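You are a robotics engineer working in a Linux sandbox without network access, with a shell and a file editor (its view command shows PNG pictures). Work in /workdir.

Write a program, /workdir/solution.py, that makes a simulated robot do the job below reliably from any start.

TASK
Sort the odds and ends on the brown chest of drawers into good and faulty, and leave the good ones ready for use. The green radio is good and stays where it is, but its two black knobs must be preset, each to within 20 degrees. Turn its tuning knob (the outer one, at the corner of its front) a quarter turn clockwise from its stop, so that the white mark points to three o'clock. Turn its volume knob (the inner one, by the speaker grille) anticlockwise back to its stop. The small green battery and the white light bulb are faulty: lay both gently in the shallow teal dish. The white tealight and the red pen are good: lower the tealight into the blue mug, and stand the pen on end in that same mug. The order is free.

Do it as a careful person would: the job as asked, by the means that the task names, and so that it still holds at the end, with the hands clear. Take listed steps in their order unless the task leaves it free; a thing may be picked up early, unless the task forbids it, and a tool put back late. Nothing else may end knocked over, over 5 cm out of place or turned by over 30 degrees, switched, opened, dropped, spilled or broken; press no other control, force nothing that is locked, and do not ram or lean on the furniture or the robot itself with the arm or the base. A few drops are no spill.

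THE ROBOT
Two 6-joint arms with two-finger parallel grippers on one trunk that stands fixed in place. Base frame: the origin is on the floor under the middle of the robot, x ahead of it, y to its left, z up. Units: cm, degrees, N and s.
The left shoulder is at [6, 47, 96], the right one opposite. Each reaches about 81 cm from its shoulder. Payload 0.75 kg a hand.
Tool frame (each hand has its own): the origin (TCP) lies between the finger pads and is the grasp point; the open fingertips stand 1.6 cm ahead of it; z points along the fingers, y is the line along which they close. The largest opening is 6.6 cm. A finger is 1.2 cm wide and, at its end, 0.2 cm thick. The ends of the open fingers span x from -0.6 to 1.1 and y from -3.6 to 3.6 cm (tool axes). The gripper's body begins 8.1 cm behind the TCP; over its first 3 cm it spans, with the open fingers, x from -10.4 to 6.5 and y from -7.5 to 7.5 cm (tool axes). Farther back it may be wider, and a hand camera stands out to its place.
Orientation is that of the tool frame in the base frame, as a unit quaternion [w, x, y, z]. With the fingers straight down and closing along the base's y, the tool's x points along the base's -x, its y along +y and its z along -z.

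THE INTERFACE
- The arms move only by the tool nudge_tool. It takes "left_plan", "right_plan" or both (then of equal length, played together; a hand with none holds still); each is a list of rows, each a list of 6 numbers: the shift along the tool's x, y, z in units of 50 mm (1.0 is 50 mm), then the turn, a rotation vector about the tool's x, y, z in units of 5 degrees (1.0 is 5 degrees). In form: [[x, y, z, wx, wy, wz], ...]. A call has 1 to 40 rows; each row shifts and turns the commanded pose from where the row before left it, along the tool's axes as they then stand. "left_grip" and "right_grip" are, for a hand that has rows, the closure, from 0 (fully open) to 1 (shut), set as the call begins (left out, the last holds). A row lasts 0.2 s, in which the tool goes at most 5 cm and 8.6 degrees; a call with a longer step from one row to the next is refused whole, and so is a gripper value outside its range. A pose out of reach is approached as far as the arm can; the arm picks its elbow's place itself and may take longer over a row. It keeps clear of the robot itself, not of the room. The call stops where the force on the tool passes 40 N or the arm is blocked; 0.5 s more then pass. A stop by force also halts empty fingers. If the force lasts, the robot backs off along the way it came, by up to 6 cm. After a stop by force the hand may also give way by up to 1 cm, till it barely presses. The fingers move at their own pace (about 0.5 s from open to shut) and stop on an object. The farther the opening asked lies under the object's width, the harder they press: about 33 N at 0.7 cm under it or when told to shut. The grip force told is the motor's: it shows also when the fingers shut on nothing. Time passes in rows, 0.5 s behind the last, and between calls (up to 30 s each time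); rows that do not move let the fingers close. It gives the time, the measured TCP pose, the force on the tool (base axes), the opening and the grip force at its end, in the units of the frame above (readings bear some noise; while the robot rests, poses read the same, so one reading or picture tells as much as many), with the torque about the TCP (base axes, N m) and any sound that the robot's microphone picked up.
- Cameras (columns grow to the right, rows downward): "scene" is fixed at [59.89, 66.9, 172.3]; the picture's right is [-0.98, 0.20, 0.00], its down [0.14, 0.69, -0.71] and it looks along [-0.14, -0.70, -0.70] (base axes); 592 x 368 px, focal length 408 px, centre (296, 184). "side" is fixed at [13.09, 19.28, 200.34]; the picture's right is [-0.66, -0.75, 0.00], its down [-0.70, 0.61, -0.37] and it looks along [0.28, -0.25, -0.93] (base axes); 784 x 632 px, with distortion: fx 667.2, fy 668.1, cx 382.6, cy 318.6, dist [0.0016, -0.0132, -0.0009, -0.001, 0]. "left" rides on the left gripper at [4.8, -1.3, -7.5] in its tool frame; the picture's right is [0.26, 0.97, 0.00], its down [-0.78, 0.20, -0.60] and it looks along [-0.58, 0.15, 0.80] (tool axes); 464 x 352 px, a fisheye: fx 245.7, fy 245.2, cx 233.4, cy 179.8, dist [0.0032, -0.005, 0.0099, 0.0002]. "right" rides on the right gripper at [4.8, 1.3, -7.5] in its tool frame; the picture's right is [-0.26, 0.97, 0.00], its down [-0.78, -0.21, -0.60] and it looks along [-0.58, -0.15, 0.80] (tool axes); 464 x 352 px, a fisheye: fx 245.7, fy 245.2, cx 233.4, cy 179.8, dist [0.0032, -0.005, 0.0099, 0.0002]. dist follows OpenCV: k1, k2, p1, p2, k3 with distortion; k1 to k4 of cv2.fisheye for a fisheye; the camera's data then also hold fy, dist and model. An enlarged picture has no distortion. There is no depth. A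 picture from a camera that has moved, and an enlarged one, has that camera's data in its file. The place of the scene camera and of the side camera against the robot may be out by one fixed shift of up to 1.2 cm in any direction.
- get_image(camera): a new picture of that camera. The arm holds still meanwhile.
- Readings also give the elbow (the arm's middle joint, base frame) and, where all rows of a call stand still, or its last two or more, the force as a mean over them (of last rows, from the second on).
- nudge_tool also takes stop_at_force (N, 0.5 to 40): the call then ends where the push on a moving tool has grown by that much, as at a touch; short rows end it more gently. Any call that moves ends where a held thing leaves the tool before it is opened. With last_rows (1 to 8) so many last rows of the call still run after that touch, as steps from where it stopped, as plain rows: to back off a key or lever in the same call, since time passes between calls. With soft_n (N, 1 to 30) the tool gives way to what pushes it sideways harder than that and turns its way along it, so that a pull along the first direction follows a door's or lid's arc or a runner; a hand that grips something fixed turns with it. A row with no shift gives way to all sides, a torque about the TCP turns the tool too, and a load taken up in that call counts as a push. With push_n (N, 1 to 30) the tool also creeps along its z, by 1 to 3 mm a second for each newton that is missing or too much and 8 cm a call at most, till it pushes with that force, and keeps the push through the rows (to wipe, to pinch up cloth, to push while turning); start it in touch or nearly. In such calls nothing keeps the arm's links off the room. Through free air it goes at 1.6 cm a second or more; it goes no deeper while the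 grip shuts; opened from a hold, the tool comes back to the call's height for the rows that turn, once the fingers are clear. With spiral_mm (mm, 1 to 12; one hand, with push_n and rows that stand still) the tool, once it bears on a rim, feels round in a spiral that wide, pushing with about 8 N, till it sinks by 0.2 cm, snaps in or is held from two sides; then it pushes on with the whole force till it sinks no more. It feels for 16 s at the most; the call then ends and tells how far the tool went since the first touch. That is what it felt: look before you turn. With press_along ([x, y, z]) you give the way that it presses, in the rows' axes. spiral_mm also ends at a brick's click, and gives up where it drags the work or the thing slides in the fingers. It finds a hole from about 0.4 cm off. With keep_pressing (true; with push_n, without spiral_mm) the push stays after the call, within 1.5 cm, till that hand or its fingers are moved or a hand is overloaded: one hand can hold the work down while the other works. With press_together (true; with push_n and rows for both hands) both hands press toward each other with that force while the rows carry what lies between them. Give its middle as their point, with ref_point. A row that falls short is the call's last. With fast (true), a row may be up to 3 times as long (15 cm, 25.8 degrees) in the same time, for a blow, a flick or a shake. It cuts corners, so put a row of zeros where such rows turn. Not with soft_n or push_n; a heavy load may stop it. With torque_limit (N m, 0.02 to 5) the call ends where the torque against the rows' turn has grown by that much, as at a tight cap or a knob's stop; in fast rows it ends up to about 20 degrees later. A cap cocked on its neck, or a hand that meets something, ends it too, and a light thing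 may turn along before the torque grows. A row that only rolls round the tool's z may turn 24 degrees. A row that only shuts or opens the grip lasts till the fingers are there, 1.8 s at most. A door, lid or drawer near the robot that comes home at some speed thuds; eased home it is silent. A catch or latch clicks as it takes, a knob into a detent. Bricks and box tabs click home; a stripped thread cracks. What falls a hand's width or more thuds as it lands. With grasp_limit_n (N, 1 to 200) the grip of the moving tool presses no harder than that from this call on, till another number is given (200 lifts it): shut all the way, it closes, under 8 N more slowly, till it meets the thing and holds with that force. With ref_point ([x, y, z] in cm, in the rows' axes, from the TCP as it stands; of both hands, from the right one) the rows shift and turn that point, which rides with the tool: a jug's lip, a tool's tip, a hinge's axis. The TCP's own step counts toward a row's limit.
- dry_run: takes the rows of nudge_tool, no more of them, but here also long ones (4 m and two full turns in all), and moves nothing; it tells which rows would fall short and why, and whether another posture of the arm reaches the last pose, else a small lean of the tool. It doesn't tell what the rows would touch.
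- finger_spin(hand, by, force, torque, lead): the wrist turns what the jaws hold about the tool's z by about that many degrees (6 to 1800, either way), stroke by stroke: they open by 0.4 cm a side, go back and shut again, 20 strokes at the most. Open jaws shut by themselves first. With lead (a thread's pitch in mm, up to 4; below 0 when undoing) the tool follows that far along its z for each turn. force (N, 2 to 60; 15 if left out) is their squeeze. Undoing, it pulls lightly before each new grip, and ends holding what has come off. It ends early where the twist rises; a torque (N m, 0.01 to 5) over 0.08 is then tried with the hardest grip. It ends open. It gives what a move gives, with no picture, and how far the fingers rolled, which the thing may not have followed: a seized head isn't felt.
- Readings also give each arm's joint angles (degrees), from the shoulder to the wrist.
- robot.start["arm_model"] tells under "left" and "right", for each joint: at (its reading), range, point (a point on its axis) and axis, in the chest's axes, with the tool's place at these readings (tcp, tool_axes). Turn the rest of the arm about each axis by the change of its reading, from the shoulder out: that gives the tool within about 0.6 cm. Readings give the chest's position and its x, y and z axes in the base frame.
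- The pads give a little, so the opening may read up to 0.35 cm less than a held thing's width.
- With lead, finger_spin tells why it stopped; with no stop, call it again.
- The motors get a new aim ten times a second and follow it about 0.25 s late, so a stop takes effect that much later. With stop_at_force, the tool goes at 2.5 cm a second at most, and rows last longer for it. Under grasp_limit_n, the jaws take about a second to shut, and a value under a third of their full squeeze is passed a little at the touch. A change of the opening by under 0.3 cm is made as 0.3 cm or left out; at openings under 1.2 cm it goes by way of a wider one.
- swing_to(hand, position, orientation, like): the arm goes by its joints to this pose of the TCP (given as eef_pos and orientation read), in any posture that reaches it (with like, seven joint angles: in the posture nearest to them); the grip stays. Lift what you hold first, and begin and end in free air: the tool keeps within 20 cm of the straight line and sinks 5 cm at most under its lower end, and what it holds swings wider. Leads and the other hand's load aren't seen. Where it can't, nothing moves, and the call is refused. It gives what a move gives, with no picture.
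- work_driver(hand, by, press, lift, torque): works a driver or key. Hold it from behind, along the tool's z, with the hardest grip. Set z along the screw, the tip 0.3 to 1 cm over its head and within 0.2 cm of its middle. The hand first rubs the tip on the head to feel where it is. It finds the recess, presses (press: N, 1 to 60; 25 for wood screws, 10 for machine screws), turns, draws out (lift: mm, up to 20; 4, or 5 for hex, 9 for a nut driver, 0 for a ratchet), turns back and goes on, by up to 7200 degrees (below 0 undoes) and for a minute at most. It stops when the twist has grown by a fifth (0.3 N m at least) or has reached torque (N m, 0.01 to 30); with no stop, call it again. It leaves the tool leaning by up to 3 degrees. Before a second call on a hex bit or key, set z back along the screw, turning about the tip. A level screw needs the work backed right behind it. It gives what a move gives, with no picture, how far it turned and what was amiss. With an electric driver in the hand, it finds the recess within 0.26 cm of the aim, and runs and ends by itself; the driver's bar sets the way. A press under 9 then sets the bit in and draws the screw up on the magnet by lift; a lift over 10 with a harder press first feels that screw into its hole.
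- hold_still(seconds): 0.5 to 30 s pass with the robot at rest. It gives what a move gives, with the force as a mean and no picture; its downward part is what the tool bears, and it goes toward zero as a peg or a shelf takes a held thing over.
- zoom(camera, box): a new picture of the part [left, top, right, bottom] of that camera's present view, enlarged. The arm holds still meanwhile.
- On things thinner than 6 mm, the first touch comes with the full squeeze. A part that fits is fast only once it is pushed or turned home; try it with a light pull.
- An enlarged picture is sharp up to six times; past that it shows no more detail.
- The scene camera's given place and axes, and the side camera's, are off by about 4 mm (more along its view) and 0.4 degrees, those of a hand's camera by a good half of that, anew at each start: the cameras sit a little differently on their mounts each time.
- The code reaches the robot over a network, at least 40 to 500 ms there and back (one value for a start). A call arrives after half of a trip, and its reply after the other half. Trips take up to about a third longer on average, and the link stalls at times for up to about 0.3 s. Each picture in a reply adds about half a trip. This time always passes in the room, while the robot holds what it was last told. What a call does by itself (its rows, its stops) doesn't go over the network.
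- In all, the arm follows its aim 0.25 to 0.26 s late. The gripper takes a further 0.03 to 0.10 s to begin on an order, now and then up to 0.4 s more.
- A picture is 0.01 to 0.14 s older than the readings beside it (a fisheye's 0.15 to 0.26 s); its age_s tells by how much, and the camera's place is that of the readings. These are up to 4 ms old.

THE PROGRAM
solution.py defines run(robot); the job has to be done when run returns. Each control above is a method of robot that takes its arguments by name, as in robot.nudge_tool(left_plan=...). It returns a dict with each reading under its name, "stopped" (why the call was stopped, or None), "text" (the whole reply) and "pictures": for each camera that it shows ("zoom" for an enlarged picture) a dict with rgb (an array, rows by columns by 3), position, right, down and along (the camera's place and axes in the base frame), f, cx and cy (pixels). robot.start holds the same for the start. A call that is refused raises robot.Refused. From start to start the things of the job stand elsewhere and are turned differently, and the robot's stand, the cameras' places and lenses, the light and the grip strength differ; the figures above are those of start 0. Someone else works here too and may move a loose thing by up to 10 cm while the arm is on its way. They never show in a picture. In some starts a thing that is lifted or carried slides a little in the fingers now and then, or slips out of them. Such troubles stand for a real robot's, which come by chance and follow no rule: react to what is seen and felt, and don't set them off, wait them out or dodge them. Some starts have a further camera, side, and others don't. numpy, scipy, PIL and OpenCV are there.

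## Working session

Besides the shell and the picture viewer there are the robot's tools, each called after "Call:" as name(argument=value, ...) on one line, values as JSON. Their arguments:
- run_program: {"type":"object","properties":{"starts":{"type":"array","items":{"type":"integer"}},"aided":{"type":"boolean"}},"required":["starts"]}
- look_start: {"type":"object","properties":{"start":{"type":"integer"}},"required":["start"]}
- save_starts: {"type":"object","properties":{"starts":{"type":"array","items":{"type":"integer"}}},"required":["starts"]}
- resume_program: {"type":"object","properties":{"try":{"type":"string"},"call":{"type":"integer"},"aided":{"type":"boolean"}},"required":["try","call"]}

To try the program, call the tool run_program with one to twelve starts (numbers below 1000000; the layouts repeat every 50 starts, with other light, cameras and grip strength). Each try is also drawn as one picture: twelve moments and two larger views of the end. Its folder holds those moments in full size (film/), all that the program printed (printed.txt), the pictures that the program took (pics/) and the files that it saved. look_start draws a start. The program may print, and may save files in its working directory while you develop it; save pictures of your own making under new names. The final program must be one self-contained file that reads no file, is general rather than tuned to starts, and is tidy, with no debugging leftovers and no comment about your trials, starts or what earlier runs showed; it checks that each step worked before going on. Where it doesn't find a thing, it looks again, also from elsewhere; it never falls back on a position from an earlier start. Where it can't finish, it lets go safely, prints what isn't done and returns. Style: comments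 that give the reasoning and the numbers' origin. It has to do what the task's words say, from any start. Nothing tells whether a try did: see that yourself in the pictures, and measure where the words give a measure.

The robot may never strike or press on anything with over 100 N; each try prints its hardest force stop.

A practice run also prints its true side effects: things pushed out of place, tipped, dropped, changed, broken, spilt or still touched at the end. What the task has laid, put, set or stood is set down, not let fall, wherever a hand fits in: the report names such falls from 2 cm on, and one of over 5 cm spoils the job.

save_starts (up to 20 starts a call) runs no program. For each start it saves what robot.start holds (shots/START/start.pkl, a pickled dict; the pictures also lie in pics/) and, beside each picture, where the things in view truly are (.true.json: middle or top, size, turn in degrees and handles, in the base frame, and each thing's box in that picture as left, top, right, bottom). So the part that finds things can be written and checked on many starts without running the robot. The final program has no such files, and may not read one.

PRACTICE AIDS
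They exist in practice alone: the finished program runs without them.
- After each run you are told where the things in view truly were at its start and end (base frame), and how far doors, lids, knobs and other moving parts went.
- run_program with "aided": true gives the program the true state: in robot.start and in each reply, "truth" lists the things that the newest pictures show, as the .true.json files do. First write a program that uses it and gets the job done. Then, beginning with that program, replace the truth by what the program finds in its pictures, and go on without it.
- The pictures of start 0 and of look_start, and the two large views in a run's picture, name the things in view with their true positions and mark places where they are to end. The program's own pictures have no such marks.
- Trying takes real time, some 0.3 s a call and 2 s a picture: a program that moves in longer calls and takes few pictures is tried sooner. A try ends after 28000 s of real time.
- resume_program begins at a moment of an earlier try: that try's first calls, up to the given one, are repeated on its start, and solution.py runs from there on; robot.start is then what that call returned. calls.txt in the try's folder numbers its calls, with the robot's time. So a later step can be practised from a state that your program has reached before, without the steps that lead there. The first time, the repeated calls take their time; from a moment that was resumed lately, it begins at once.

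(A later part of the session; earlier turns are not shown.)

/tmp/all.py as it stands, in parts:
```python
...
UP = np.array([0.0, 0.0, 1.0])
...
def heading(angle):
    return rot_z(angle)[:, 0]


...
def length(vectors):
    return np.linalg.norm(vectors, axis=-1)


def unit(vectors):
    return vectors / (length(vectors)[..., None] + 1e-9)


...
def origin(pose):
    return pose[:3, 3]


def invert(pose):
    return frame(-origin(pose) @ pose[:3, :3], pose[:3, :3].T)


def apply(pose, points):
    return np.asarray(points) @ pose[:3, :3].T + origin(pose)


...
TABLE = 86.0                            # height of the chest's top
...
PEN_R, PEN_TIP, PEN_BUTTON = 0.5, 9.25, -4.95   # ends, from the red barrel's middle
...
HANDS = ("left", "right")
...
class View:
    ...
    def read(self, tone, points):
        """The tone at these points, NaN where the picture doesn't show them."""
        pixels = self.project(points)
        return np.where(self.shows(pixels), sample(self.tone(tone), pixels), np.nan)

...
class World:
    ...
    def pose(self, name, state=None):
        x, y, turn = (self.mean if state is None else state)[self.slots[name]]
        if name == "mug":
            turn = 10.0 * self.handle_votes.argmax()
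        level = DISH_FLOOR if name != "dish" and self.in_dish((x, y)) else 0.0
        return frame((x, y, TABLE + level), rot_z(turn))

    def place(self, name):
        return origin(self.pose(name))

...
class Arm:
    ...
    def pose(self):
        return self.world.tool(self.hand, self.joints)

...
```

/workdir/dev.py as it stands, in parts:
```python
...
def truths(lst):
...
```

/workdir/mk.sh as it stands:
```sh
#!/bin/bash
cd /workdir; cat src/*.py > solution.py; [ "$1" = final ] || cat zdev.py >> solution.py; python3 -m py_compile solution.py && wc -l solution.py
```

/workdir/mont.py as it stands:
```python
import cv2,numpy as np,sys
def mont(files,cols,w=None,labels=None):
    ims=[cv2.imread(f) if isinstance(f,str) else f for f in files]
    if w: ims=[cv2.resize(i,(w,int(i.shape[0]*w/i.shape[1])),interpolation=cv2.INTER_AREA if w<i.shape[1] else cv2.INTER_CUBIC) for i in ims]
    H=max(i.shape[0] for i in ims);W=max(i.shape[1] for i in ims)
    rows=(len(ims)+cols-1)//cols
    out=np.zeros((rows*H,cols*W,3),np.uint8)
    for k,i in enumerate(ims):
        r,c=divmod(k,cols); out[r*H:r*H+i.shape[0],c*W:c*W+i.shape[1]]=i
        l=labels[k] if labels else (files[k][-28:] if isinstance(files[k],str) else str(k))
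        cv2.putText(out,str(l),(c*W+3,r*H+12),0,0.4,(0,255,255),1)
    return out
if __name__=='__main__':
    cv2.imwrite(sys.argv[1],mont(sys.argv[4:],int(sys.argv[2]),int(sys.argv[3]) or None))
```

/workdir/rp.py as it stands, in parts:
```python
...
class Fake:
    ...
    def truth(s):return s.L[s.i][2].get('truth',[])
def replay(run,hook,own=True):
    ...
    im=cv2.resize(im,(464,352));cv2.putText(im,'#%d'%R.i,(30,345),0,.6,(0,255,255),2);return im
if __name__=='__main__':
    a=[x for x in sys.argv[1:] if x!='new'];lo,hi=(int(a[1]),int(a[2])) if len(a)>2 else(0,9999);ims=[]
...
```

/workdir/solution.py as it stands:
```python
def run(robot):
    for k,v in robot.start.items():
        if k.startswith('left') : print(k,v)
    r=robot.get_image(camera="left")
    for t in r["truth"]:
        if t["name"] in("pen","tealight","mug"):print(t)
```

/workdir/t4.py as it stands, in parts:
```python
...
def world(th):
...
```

Call:
resume_program(try="028_start30", call=184, aided=true)

```text
start 30: the program ran to its end; ended at 384 s after 1 calls; force stops 0; side effects: pen is still touched; picture: runs/030_start30/film.png
truly, at the start (base frame, cm): radio tuning knob middle [53.1, -7.9, 91.6], turned to 0.0 degrees (shut 0.0, open 270.0); radio volume knob middle [53.1, -3.2, 91.6], turned to 90.0 degrees (shut 0.0, open 270.0); aa battery middle [40.4, -5.3, 86.7], turned -159.0 degrees; teal dish middle [56.5, -29.3, 87.6], turned -69.0 degrees; light bulb middle [37.9, -18.9, 88.9], turned 60.0 degrees; tealight middle [35.7, 11.5, 86.8], turned 121.0 degrees; mug middle [50.9, 32.5, 90.7], turned 112.0 degrees; pen middle [29.0, 5.7, 86.5], turned -84.0 degrees; mug top [51.6, 30.8, 86.7], turned 112.0 degrees; coaster middle [36.0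, 31.0, 86.3], turned 0.0 degrees; radio middle [58.2, 2.0, 95.6], turned -90.0 degrees; teaspoon middle [40.0, -58.0, 80.7], turned 10.0 degrees; lid middle [62.0, -80.0, 90.7], turned -90.0 degrees
truly, at the end (base frame, cm): radio tuning knob middle [53.1, -7.8, 91.6], turned to 89.9 degrees (shut 0.0, open 270.0); radio volume knob middle [53.1, -3.2, 91.6], turned to 0.0 degrees (shut 0.0, open 270.0); aa battery middle [56.4, -32.8, 87.3], turned 180.0 degrees; teal dish middle [56.5, -29.3, 87.6], turned -70.0 degrees; light bulb middle [56.0, -28.4, 89.5], turned 29.0 degrees; tealight middle [52.1, 30.7, 88.6], turned 165.0 degrees; mug middle [51.0, 32.4, 90.7], turned 114.0 degrees; pen middle [50.8, 29.2, 94.1], turned 31.0 degrees; mug top [51.7, 30.8, 86.7], turned 114.0 degrees; coaster middle [36.0, 31.0, 86.3], turned 0.0 degrees; radio middle [58.3, 2.0, 95.6], turned -90.0 degrees; teaspoon middle [40.0, -58.0, 80.7], turned 10.0 degrees; top chest drawer middle [42.9, -2.0, 73.2], slid to 0.0 (shut 0.0, open 33.3)
truly, parts that move: radio tuning knob turns from 0 (shut) to 270 (open) degrees: 0 at the start, 0 to 93.5 on the way, 89.9 at the end; radio volume knob turns from 0 (shut) to 270 (open) degrees: 90 at the start, -0 to 90.8 on the way, 0 at the end; top chest drawer slides from 0 (shut) to 333 (open) mm: 0 at the start, 0 to 0 on the way, 0 at the end; dial turns from 0 (shut) to 355 (open) degrees: 0 at the start, 0 to 0 on the way, 0 at the end; second chest drawer slides from 0 (shut) to 333 (open) mm: 0 at the start, 0 to 0 on the way, 0 at the end
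left_eef_pos [49.24, 29.99, 97.39]
left_orientation [-0.142, 0.842, 0.259, 0.451]
left_ft_force [-0.1, -2.5, 4.3]
left_moment [0.29, 0.01, 0.32]
left_width 0.88
left_grasp_force 33.0
left_joint angles [41.8, 15.3, 0.0, 104.6, -64.8, 63.6, -70.7]
left_elbow [16.19, 37.9, 123.4]
left joints allow a turn about the tool's z of [100.0, -240.0]
{'name': 'tealight', 'centre': [52.1, 30.7, 88.6], 'size': [3.8, 3.8, 1.7], 'yaw': 164.0, 'tilt': 88, 'foot_top_z': [86.0, 91.2]}
{'name': 'mug', 'centre': [51.0, 32.4, 90.7], 'size': [11.6, 7.8, 9.5], 'yaw': 114.0, 'tilt': 0, 'foot_top_z': [86.0, 95.5], 'handles': [[48.9, 37.3, 91.5]]}
{'name': 'pen', 'centre': [50.8, 29.2, 94.1], 'size': [14.2, 1.2, 1.0], 'yaw': 31.0, 'tilt': 97, 'foot_top_z': [87.0, 101.2]}
{'name': 'mug', 'top': [51.7, 30.8, 86.7], 'size': [5.1, 5.1], 'yaw': 114.0}
```

Call:
resume_program(try="028_start30", call=185, aided=true)

```text
start 30: the program ran to its end; ended at 386 s after 1 calls; force stops 0; side effects: pen is still touched; picture: runs/031_start30/film.png
truly, at the start (base frame, cm): radio tuning knob middle [53.1, -7.9, 91.6], turned to 0.0 degrees (shut 0.0, open 270.0); radio volume knob middle [53.1, -3.2, 91.6], turned to 90.0 degrees (shut 0.0, open 270.0); aa battery middle [40.4, -5.3, 86.7], turned -159.0 degrees; teal dish middle [56.5, -29.3, 87.6], turned -69.0 degrees; light bulb middle [37.9, -18.9, 88.9], turned 60.0 degrees; tealight middle [35.7, 11.5, 86.8], turned 121.0 degrees; mug middle [50.9, 32.5, 90.7], turned 112.0 degrees; pen middle [29.0, 5.7, 86.5], turned -84.0 degrees; mug top [51.6, 30.8, 86.7], turned 112.0 degrees; coaster middle [36.0, 31.0, 86.3], turned 0.0 degrees; radio middle [58.2, 2.0, 95.6], turned -90.0 degrees; teaspoon middle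 [40.0, -58.0, 80.7], turned 10.0 degrees; lid middle [62.0, -80.0, 90.7], turned -90.0 degrees
truly, at the end (base frame, cm): radio tuning knob middle [53.1, -7.8, 91.6], turned to 89.9 degrees (shut 0.0, open 270.0); radio volume knob middle [53.1, -3.2, 91.6], turned to 0.0 degrees (shut 0.0, open 270.0); aa battery middle [56.4, -32.8, 87.3], turned 180.0 degrees; teal dish middle [56.5, -29.3, 87.6], turned -70.0 degrees; light bulb middle [56.0, -28.4, 89.5], turned 29.0 degrees; tealight middle [52.3, 31.4, 88.6], turned 164.0 degrees; mug middle [51.0, 32.4, 90.7], turned 114.0 degrees; pen middle [50.9, 29.5, 93.8], turned 37.0 degrees; mug top [51.7, 30.8, 86.7], turned 114.0 degrees; coaster middle [36.0, 31.0, 86.3], turned 0.0 degrees; radio middle [58.3, 2.0, 95.6], turned -90.0 degrees; teaspoon middle [40.0, -58.0, 80.7], turned 10.0 degrees; top chest drawer middle [42.9, -2.0, 73.2], slid to 0.0 (shut 0.0, open 33.3)
truly, parts that move: radio tuning knob turns from 0 (shut) to 270 (open) degrees: 0 at the start, 0 to 89.9 on the way, 89.9 at the end; radio volume knob turns from 0 (shut) to 270 (open) degrees: 90 at the start, 0 to 90 on the way, 0 at the end; top chest drawer slides from 0 (shut) to 333 (open) mm: 0 at the start, 0 to 0 on the way, 0 at the end
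left_eef_pos [49.11, 30.25, 96.9]
left_orientation [-0.164, 0.822, 0.254, 0.482]
left_ft_force [1.4, -0.1, 3.7]
left_moment [-0.35, 0.16, -0.3]
left_width 0.88
left_grasp_force 33.0
left_joint angles [43.0, 17.1, 0.0, 106.2, -70.2, 66.2, -65.5]
left_elbow [16.59, 37.1, 122.9]
left joints allow a turn about the tool's z of [110.0, -240.0]
{'name': 'tealight', 'centre': [52.3, 31.4, 88.6], 'size': [3.8, 3.8, 1.7], 'yaw': 164.0, 'tilt': 90, 'foot_top_z': [86.0, 91.1]}
{'name': 'mug', 'centre': [51.0, 32.4, 90.7], 'size': [11.6, 7.8, 9.5], 'yaw': 114.0, 'tilt': 0, 'foot_top_z': [86.0, 95.5], 'handles': [[48.9, 37.3, 91.5]]}
{'name': 'pen', 'centre': [50.9, 29.5, 93.8], 'size': [14.2, 1.2, 1.0], 'yaw': 37.0, 'tilt': 102, 'foot_top_z': [86.7, 100.9]}
{'name': 'mug', 'top': [51.7, 30.8, 86.7], 'size': [5.1, 5.1], 'yaw': 114.0}
```

Call:
resume_program(try="028_start30", call=186, aided=true)

```text
start 30: the program ran to its end; ended at 388 s after 1 calls; force stops 0; side effects: pen is still touched; picture: runs/032_start30/film.png
truly, at the start (base frame, cm): radio tuning knob middle [53.1, -7.9, 91.6], turned to 0.0 degrees (shut 0.0, open 270.0); radio volume knob middle [53.1, -3.2, 91.6], turned to 90.0 degrees (shut 0.0, open 270.0); aa battery middle [40.4, -5.3, 86.7], turned -159.0 degrees; teal dish middle [56.5, -29.3, 87.6], turned -69.0 degrees; light bulb middle [37.9, -18.9, 88.9], turned 60.0 degrees; tealight middle [35.7, 11.5, 86.8], turned 121.0 degrees; mug middle [50.9, 32.5, 90.7], turned 112.0 degrees; pen middle [29.0, 5.7, 86.5], turned -84.0 degrees; mug top [51.6, 30.8, 86.7], turned 112.0 degrees; coaster middle [36.0, 31.0, 86.3], turned 0.0 degrees; radio middle [58.2, 2.0, 95.6], turned -90.0 degrees; teaspoon middle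 [40.0, -58.0, 80.7], turned 10.0 degrees; lid middle [62.0, -80.0, 90.7], turned -90.0 degrees
truly, at the end (base frame, cm): radio tuning knob middle [53.1, -7.8, 91.6], turned to 89.9 degrees (shut 0.0, open 270.0); radio volume knob middle [53.1, -3.2, 91.6], turned to 0.0 degrees (shut 0.0, open 270.0); aa battery middle [56.4, -32.8, 87.3], turned 180.0 degrees; teal dish middle [56.5, -29.3, 87.6], turned -70.0 degrees; light bulb middle [56.0, -28.4, 89.5], turned 29.0 degrees; tealight middle [52.3, 31.5, 88.6], turned 164.0 degrees; mug middle [51.0, 32.4, 90.7], turned 114.0 degrees; pen middle [50.9, 29.5, 93.6], turned 37.0 degrees; mug top [51.7, 30.8, 86.7], turned 114.0 degrees; coaster middle [36.0, 31.0, 86.3], turned 0.0 degrees; radio middle [58.3, 2.0, 95.6], turned -90.0 degrees; teaspoon middle [40.0, -58.0, 80.7], turned 10.0 degrees; top chest drawer middle [42.9, -2.0, 73.2], slid to 0.0 (shut 0.0, open 33.3)
truly, parts that move: radio tuning knob turns from 0 (shut) to 270 (open) degrees: 0 at the start, 0 to 89.9 on the way, 89.9 at the end; radio volume knob turns from 0 (shut) to 270 (open) degrees: 90 at the start, 0 to 90 on the way, 0 at the end; top chest drawer slides from 0 (shut) to 333 (open) mm: 0 at the start, 0 to 0 on the way, 0 at the end
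left_eef_pos [49.13, 30.22, 96.68]
left_orientation [-0.164, 0.821, 0.252, 0.486]
left_ft_force [0.6, -1.8, 6.5]
left_moment [0.29, 0.04, 0.37]
left_width 0.86
left_grasp_force 33.0
left_joint angles [43.1, 17.3, 0.0, 106.5, -70.9, 66.0, -64.8]
left_elbow [16.69, 37.0, 122.9]
left joints allow a turn about the tool's z of [110.0, -240.0]
{'name': 'tealight', 'centre': [52.3, 31.5, 88.6], 'size': [3.8, 3.8, 1.7], 'yaw': 164.0, 'tilt': 90, 'foot_top_z': [86.0, 91.1]}
{'name': 'mug', 'centre': [51.0, 32.4, 90.7], 'size': [11.6, 7.8, 9.5], 'yaw': 114.0, 'tilt': 0, 'foot_top_z': [86.0, 95.5], 'handles': [[48.9, 37.3, 91.5]]}
{'name': 'pen', 'centre': [50.9, 29.5, 93.6], 'size': [14.2, 1.2, 1.0], 'yaw': 37.0, 'tilt': 102, 'foot_top_z': [86.5, 100.7]}
{'name': 'mug', 'top': [51.7, 30.8, 86.7], 'size': [5.1, 5.1], 'yaw': 114.0}
```

Call:
resume_program(try="028_start30", call=183, aided=true)

```text
start 30: the program ran to its end; ended at 382 s after 1 calls; force stops 0; side effects: pen is still touched; picture: runs/033_start30/film.png
truly, at the start (base frame, cm): radio tuning knob middle [53.1, -7.9, 91.6], turned to 0.0 degrees (shut 0.0, open 270.0); radio volume knob middle [53.1, -3.2, 91.6], turned to 90.0 degrees (shut 0.0, open 270.0); aa battery middle [40.4, -5.3, 86.7], turned -159.0 degrees; teal dish middle [56.5, -29.3, 87.6], turned -69.0 degrees; light bulb middle [37.9, -18.9, 88.9], turned 60.0 degrees; tealight middle [35.7, 11.5, 86.8], turned 121.0 degrees; mug middle [50.9, 32.5, 90.7], turned 112.0 degrees; pen middle [29.0, 5.7, 86.5], turned -84.0 degrees; mug top [51.6, 30.8, 86.7], turned 112.0 degrees; coaster middle [36.0, 31.0, 86.3], turned 0.0 degrees; radio middle [58.2, 2.0, 95.6], turned -90.0 degrees; teaspoon middle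 [40.0, -58.0, 80.7], turned 10.0 degrees; lid middle [62.0, -80.0, 90.7], turned -90.0 degrees
truly, at the end (base frame, cm): radio tuning knob middle [53.1, -7.8, 91.6], turned to 89.9 degrees (shut 0.0, open 270.0); radio volume knob middle [53.1, -3.2, 91.6], turned to 0.0 degrees (shut 0.0, open 270.0); aa battery middle [56.4, -32.8, 87.3], turned 180.0 degrees; teal dish middle [56.5, -29.3, 87.6], turned -70.0 degrees; light bulb middle [56.0, -28.4, 89.5], turned 29.0 degrees; tealight middle [52.0, 31.8, 87.5], turned 115.0 degrees; mug middle [51.0, 32.4, 90.7], turned 114.0 degrees; pen middle [50.7, 29.4, 95.8], turned 36.0 degrees; mug top [51.7, 30.8, 86.7], turned 114.0 degrees; coaster middle [36.0, 31.0, 86.3], turned 0.0 degrees; radio middle [58.3, 2.0, 95.6], turned -90.0 degrees; teaspoon middle [40.0, -58.0, 80.7], turned 10.0 degrees; top chest drawer middle [42.9, -2.0, 73.2], slid to 0.0 (shut 0.0, open 33.3)
truly, parts that move: radio tuning knob turns from 0 (shut) to 270 (open) degrees: 0 at the start, 0 to 93.5 on the way, 89.9 at the end; radio volume knob turns from 0 (shut) to 270 (open) degrees: 90 at the start, -0 to 90.8 on the way, 0 at the end; top chest drawer slides from 0 (shut) to 333 (open) mm: 0 at the start, 0 to 0 on the way, 0 at the end; dial turns from 0 (shut) to 355 (open) degrees: 0 at the start, 0 to 0 on the way, 0 at the end; second chest drawer slides from 0 (shut) to 333 (open) mm: 0 at the start, 0 to 0 on the way, 0 at the end
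left_eef_pos [49.02, 30.14, 98.93]
left_orientation [-0.143, 0.843, 0.26, 0.449]
left_ft_force [0.1, -2.2, 5.6]
left_moment [0.19, 0.08, 0.4]
left_width 0.86
left_grasp_force 33.6
left_joint angles [41.8, 13.5, 0.0, 103.8, -63.3, 64.8, -73.5]
left_elbow [15.53, 38.5, 123.8]
{'name': 'tealight', 'centre': [52.0, 31.8, 87.5], 'size': [3.8, 3.8, 1.7], 'yaw': 115.0, 'tilt': 0, 'foot_top_z': [86.7, 88.4]}
{'name': 'mug', 'centre': [51.0, 32.4, 90.7], 'size': [11.6, 7.8, 9.5], 'yaw': 114.0, 'tilt': 0, 'foot_top_z': [86.0, 95.5], 'handles': [[48.8, 37.3, 91.5]]}
{'name': 'pen', 'centre': [50.7, 29.4, 95.8], 'size': [14.2, 1.2, 1.0], 'yaw': 36.0, 'tilt': 98, 'foot_top_z': [88.7, 102.9]}
{'name': 'mug', 'top': [51.7, 30.8, 86.7], 'size': [5.1, 5.1], 'yaw': 114.0}
```

```bash
cd /workdir; python3 - <<'E'
exec(open('dev.py').read())
ims=[cv2.imread(f'runs/028_start30/pics/{n}.png') for n in ['192_left','195_left','206_left','208_left','212_left','213_scene','214_side','217_left']]
ims=[cv2.resize(i,(464,352)) for i in ims]
cv2.imwrite('v/o0.png',mont(ims,4,464))
E
```

```text
(no output)
```

View /workdir/v/o0.png

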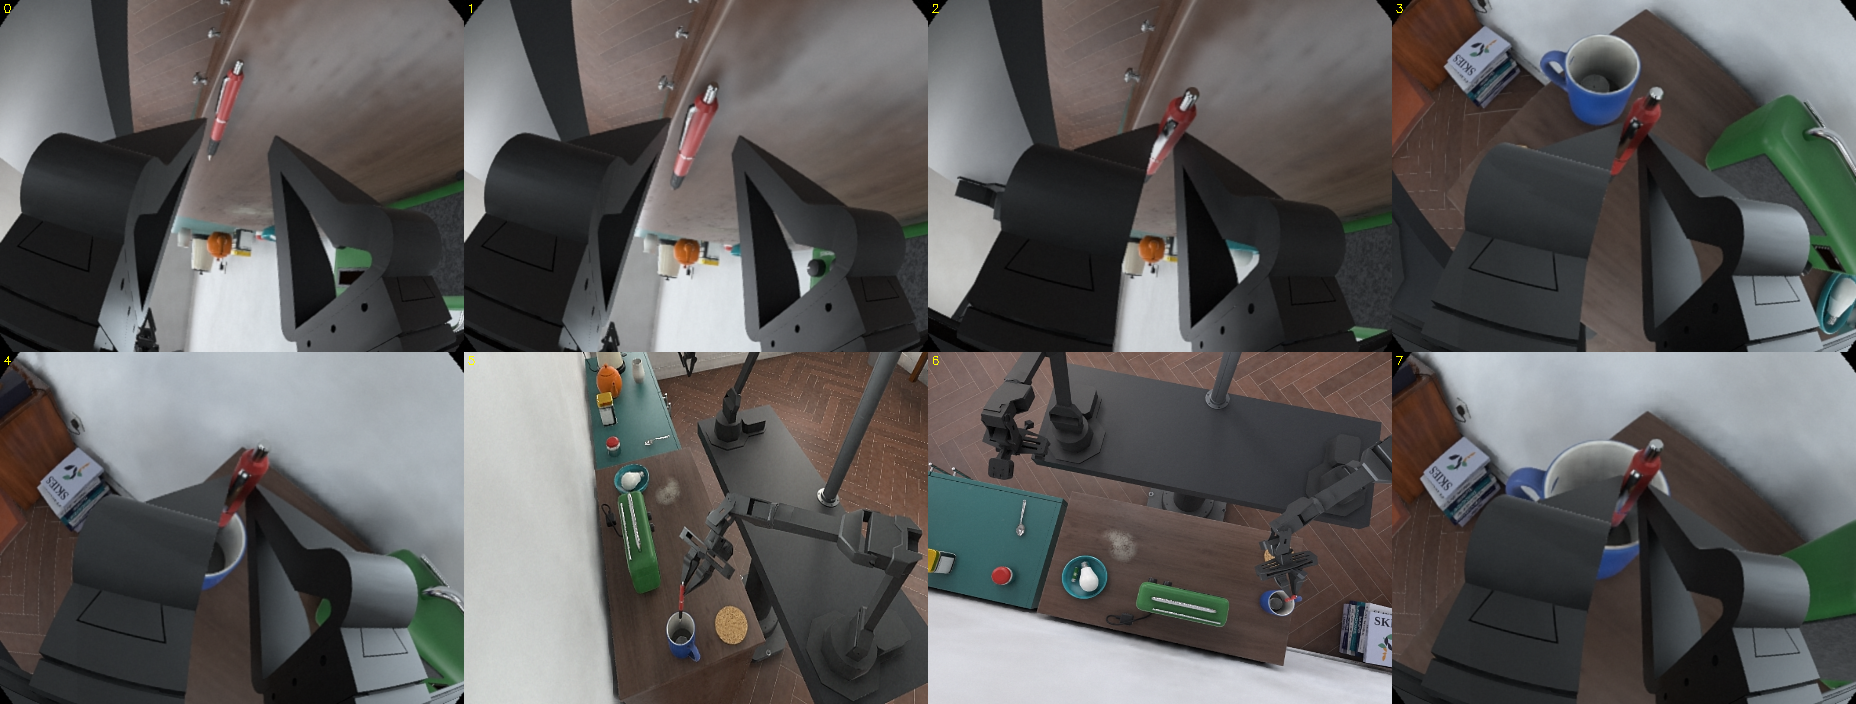

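```bash
cd /workdir; ./mk.sh; cat > pf.py <<'E'
# believed against true foot of the held pen, relative to the mug
exec(open('rp.py').read().split("if __name__")[0])
out=[]
def hook(R,G,job,cam,v):
    a=job.busy
    if not(a and a.held=='pen' and cam in HANDS):return
    T={t['name']:t for t in R.truth() if 'centre' in t}
    if 'pen' not in T or 'mug' not in T:return
    P=a.pose@a.grip;foot=PEN_TIP if origin(invert(a.grip))[0]<2 else PEN_BUTTON
    b=apply(P,(foot,0,PEN_R))-job.world.place('mug')
    if length(b[:2])>4 or b[2]>14:return
    t=T['pen'];m=np.r_[truths([T['mug']])['mug'][:2],TABLE]
    best=None
    th=np.radians(t['tilt']);s=np.sign(foot)
    # long axis: try both signs of the horizontal part
    c=np.array(t['centre'])-m
    d=heading(t['yaw'])*abs(np.cos(th))
    f=c+s*d*7.1-UP*7.1*abs(np.sin(th))
    e=f-b;ax=a.pose[:3,:3];y=unit(ax[:,1]*[1,1,0]);z=unit(ax[:,2]*[1,1,0]);mid=c-(apply(P,(2.15,0,PEN_R))-job.world.place('mug'))
    camside=np.sign((a.grip[:3,0]*s)[0])
    out.append('%s %d cam%+d foot%+d h%.1f r%.1f  err along %.1f across %.1f up %.1f | mid %.1f %.1f | tilt %d'%(R.dir[14:],R.i,camside,s,b[2],length(b[:2]),e@z,e@y,e[2],mid@z,mid@y,t['tilt']))
import io,contextlib
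with contextlib.redirect_stdout(io.StringIO()):replay(sys.argv[1],hook)
print(*out[-2:],sep='\n')
E
time (ls runs | grep -E '^(026|027|029)_' | OMP_NUM_THREADS=1 xargs -P2 -n1 timeout 250 python3 pf.py)
```

```text
1842 solution.py
026_start127 180 cam-1 foot+1 h11.5 r2.1  err along -0.3 across -0.1 up -0.2 | mid -0.2 -0.1 | tilt 92
026_start127 184 cam-1 foot+1 h2.9 r2.3  err along 0.0 across -0.0 up -0.2 | mid -0.0 -0.0 | tilt 93
026_start403 188 cam-1 foot-1 h11.8 r2.5  err along -0.2 across 0.2 up 0.2 | mid -0.1 0.1 | tilt 91
026_start403 192 cam-1 foot-1 h3.0 r2.1  err along 0.0 across 0.3 up 0.2 | mid 0.0 0.1 | tilt 91
026_start408 179 cam-1 foot-1 h11.6 r2.4  err along -0.1 across 0.3 up 0.2 | mid 0.0 0.2 | tilt 87
026_start408 184 cam-1 foot-1 h3.1 r2.4  err along -0.1 across 0.2 up 0.3 | mid -0.0 0.2 | tilt 87
026_start72 180 cam-1 foot-1 h11.8 r2.2  err along -0.2 across 0.4 up -0.0 | mid -0.2 0.1 | tilt 90
026_start72 184 cam-1 foot-1 h3.2 r2.3  err along -0.1 across 0.4 up -0.0 | mid -0.1 0.1 | tilt 90
026_start75 195 cam-1 foot-1 h11.5 r2.4  err along -0.1 across 0.3 up -0.0 | mid -0.0 0.0 | tilt 90
026_start75 200 cam-1 foot-1 h2.9 r2.4  err along -0.0 across 0.4 up 0.0 | mid 0.1 0.1 | tilt 90
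026_start76 182 cam+1 foot+1 h11.6 r2.4  err along 0.4 across 0.3 up 0.2 | mid -0.1 0.3 | tilt 91
026_start76 186 cam+1 foot+1 h3.2 r2.3  err along 0.5 across 0.2 up 0.1 | mid 0.0 0.1 | tilt 91
026_start77 183 cam-1 foot+1 h11.7 r2.3  err along 0.0 across -0.0 up -0.3 | mid -0.0 -0.1 | tilt 93
026_start77 189 cam-1 foot+1 h2.9 r2.3  err along 0.0 across 0.0 up -0.3 | mid 0.1 -0.0 | tilt 92
026_start79 182 cam+1 foot+1 h11.5 r2.3  err along 0.2 across 0.2 up 0.1 | mid -0.1 0.1 | tilt 94
026_start79 187 cam+1 foot+1 h2.9 r2.2  err along -0.2 across 0.1 up 0.1 | mid -0.4 0.0 | tilt 94
027_start126 194 cam+1 foot+1 h11.8 r2.6  err along 0.4 across 0.1 up 0.1 | mid 0.0 0.2 | tilt 92
027_start126 199 cam+1 foot+1 h3.1 r2.6  err along 0.3 across 0.2 up 0.0 | mid 0.0 0.2 | tilt 91
027_start170 193 cam+1 foot-1 h11.3 r2.1  err along 0.1 across -0.3 up 0.2 | mid 0.2 0.0 | tilt 89
027_start170 197 cam+1 foot-1 h2.9 r2.1  err along -0.1 across -0.6 up 0.2 | mid 0.1 -0.1 | tilt 90
027_start401 174 cam-1 foot-1 h11.6 r2.4  err along 0.0 across 0.6 up 0.1 | mid 0.1 0.4 | tilt 90
027_start401 178 cam-1 foot-1 h3.2 r2.6  err along 0.1 across 0.4 up 0.0 | mid 0.1 0.3 | tilt 91
027_start406 192 cam-1 foot+1 h11.6 r2.2  err along -0.0 across 0.2 up -0.1 | mid -0.1 -0.0 | tilt 89
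027_start406 197 cam-1 foot+1 h2.8 r2.2  err along 0.0 across 0.3 up -0.0 | mid -0.1 0.0 | tilt 89
027_start413 183 cam-1 foot-1 h11.6 r2.7  err along 0.0 across 0.2 up 0.0 | mid 0.1 0.1 | tilt 90
027_start413 188 cam-1 foot-1 h3.0 r2.6  err along -0.0 across 0.2 up 0.1 | mid 0.0 0.1 | tilt 90
027_start414 195 cam-1 foot-1 h11.7 r2.3  err along -0.1 across -0.2 up 0.9 | mid 0.2 -0.1 | tilt 90
027_start414 199 cam-1 foot-1 h2.9 r2.1  err along -0.3 across -0.1 up 0.9 | mid 0.0 -0.0 | tilt 90
027_start70 188 cam+1 foot-1 h11.5 r2.6  err along -0.1 across -0.1 up 0.1 | mid -0.1 -0.0 | tilt 89
027_start70 192 cam+1 foot-1 h2.9 r2.6  err along -0.0 across -0.1 up 0.2 | mid 0.0 -0.0 | tilt 89
029_start30 188 cam-1 foot+1 h11.8 r2.1  err along 0.2 across 0.0 up -0.6 | mid 0.2 0.1 | tilt 86
029_start30 193 cam-1 foot+1 h2.9 r2.1  err along 0.4 across 0.1 up -0.5 | mid 0.3 0.2 | tilt 86
027_start76 193 cam-1 foot+1 h11.6 r2.4  err along -0.0 across 0.1 up 0.0 | mid -0.1 -0.0 | tilt 89
027_start76 197 cam-1 foot+1 h3.1 r2.2  err along 0.1 across 0.0 up -0.1 | mid 0.1 -0.2 | tilt 89
029_start32 167 cam+1 foot+1 h11.8 r2.5  err along 0.2 across 0.1 up -0.1 | mid -0.1 0.1 | tilt 91
029_start32 171 cam+1 foot+1 h2.9 r2.3  err along 0.3 across 0.2 up -0.0 | mid -0.0 0.1 | tilt 91

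real	3m45.227s
user	7m8.114s
sys	0m17.079s
```

```bash
cd /workdir; cat dev.py | head -9; cat tp2.py; ls shots | tr '\n' ' '; cat mover.py | head -30
```

```text
import pickle,glob,json,time,sys,os
from mont import mont
SRC=''.join(open(f).read() for f in sorted(glob.glob('/workdir/src/*.py')))
open('/tmp/all.py','w').write(SRC)
exec(compile(SRC,'/tmp/all.py','exec'))
np.set_printoptions(suppress=True,linewidth=200,precision=2)
from scipy.spatial.transform import Rotation as Rot
def rpose(r,h):
    q=r[h+'_orientation']; return frame(r[h+'_eef_pos'],Rot.from_quat([q[1],q[2],q[3],q[0]]).as_matrix())
exec(open('tp1.py').read().split("if __name__")[0])
for s in (2,18):
    w=world_of(s);print(s,w.place('mug'),bearing(w.pose('mug')[:,0]),w.place('tealight'),w.place('radio'))
    room=Room(w,['tealight'])
    for lean in(-30,-20,-10,0,10,20,30):
        g=invert(seat(UP*1.0,aim(0,lean,0),2*TEALIGHT_R,.3))
        shape=hull(GRIPS['tealight'].widths[1]+.3,apply(g,SKINS['tealight']))
        best=[]
        for c,pose,drop in resting_places(w,'tealight',g):
            t=pose@invert(g);qs=[w.joints('left',shifted(t,h*UP)) for h in(0,3,drop)]
            best.append((-min(q[2] for q in qs),max(strain(q) for q in qs),room.clearance(shifted(t,3*UP),shape),room.clearance(shifted(t,drop*UP),shape),drop,qs[2].round()))
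        print(lean,deepest_in_mug(g),sorted(best,key=lambda b:b[0])[0])
0 1 10 11 12 13 14 15 16 17 18 19 2 3 4 5 6 7 8 9 exec(open('dev.py').read())
n0=0
for d in sorted(glob.glob('runs/0*')):
    if int(d[5:8])<9 or not os.path.exists(d+'/log.pkl'):continue
    L=pickle.load(open(d+'/log.pkl','rb'));last={};P={};n0+=1
    for i,(n,a,r) in enumerate(L):
        if isinstance(r,str):continue
        Q=dict(P)
        for h in HANDS:
            if h+'_eef_pos' in r:P[h]=(np.array(r[h+'_eef_pos']),r[h+'_grasp_force'])
        for t in r.get('truth',[]):
            if 'centre' not in t or 'moves' in t or 'radio ' in t['name']:continue
            c=np.array(t['centre']);nm=t['name']
            if nm in last and length(c-last[nm][0])>2.5 and abs(c[2]-last[nm][0][2])<.15 and (c[2]<89 or nm in('mug','radio')):
                o=last[nm][0];h=min(HANDS,key=lambda h:length(P[h][0]-o))
                print(d[5:],last[nm][1],i,nm,(c-o).round(1),'hand dist before %.0f after %.0f'%(length(Q[h][0]-o),length(P[h][0]-o)),'grip',P[h][1],'t',r.get('time_s'))
            last[nm]=(c,i)
print(n0)
```

```bash
cd /workdir; cat tp1.py; python3 mover.py | awk '{print $4,$5}' | sed 's/\[.*//' | sort | uniq -c; python3 mover.py | tail -1; python3 mover.py | grep -E "mug|dish|radio" | head -20
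```

```text
exec(open('dev.py').read())
def world_of(s):
    T=shot_truth(s);w=World()
    for n,t in T.items():
        w.mean[w.slots[n]]=t;w.known.add(n)
        if n=='mug':w.handle_votes[int(round(t[2]/10))%36]=1
    return w
def desc(w,n,p):
    if not p:return n+' NONE'
    t=w.pose(n)@p.grasp;q=w.joints(p.hand,t);z=t[:3,2]
    return '%s %s %.1f lean %.0f roll %.0f q%s'%(n[:4],p.hand[0],p.cost,np.degrees(np.arccos(-z[2])),np.degrees(np.arcsin(t[2,1])),q[2:].round().astype(int))
if __name__=='__main__':
  for s in map(int,sys.argv[1:]):
    w=world_of(s);o=[];t0=time.time()
    if len(w.known)<7:print(s,w.known);continue
    for n in('battery','bulb','tealight','k','pen'):
        if n=='k':
            for k,a in(('tuning',45),('volume',-45)):
                st=plan_stroke(w,k,a,None);o.append('%s %s'%(k[:3],st.cost<99 and (round(float(st.cost),1),st.hand[0],st.pitch,int(st.first),int(st.last))))
            continue
        p=plan_transfer(w,n,GOALS[n]);o.append(desc(w,n,p))
        if n=='battery' and p:
            pl=best_placing(Room(w,[n]),p.hand,n,invert(p.grasp),'dish');w.put(n,pl.rest@invert(p.grasp))
        else:w.known.discard(n)
    print(s,'%.0fs'%(time.time()-t0),' | '.join(o),flush=True)
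      1  
      3 aa battery
      3 light bulb
      1 mug 
      6 pen 
      3 teal dish
     11 tealight 
112
015_start301 37 38 teal dish [-3.6 -1.1  0. ] hand dist before 10 after 10 grip 17.8 t 75.7
015_start303 96 97 teal dish [6.3 5.  0. ] hand dist before 15 after 5 grip 19.2 t 222.6
015_start303 177 178 mug [-0.7  5.5  0. ] hand dist before 19 after 13 grip 0.0 t 401.3
017_start311 87 88 teal dish [ 3.9 -7.5  0. ] hand dist before 25 after 7 grip 0.1 t 175.1
```

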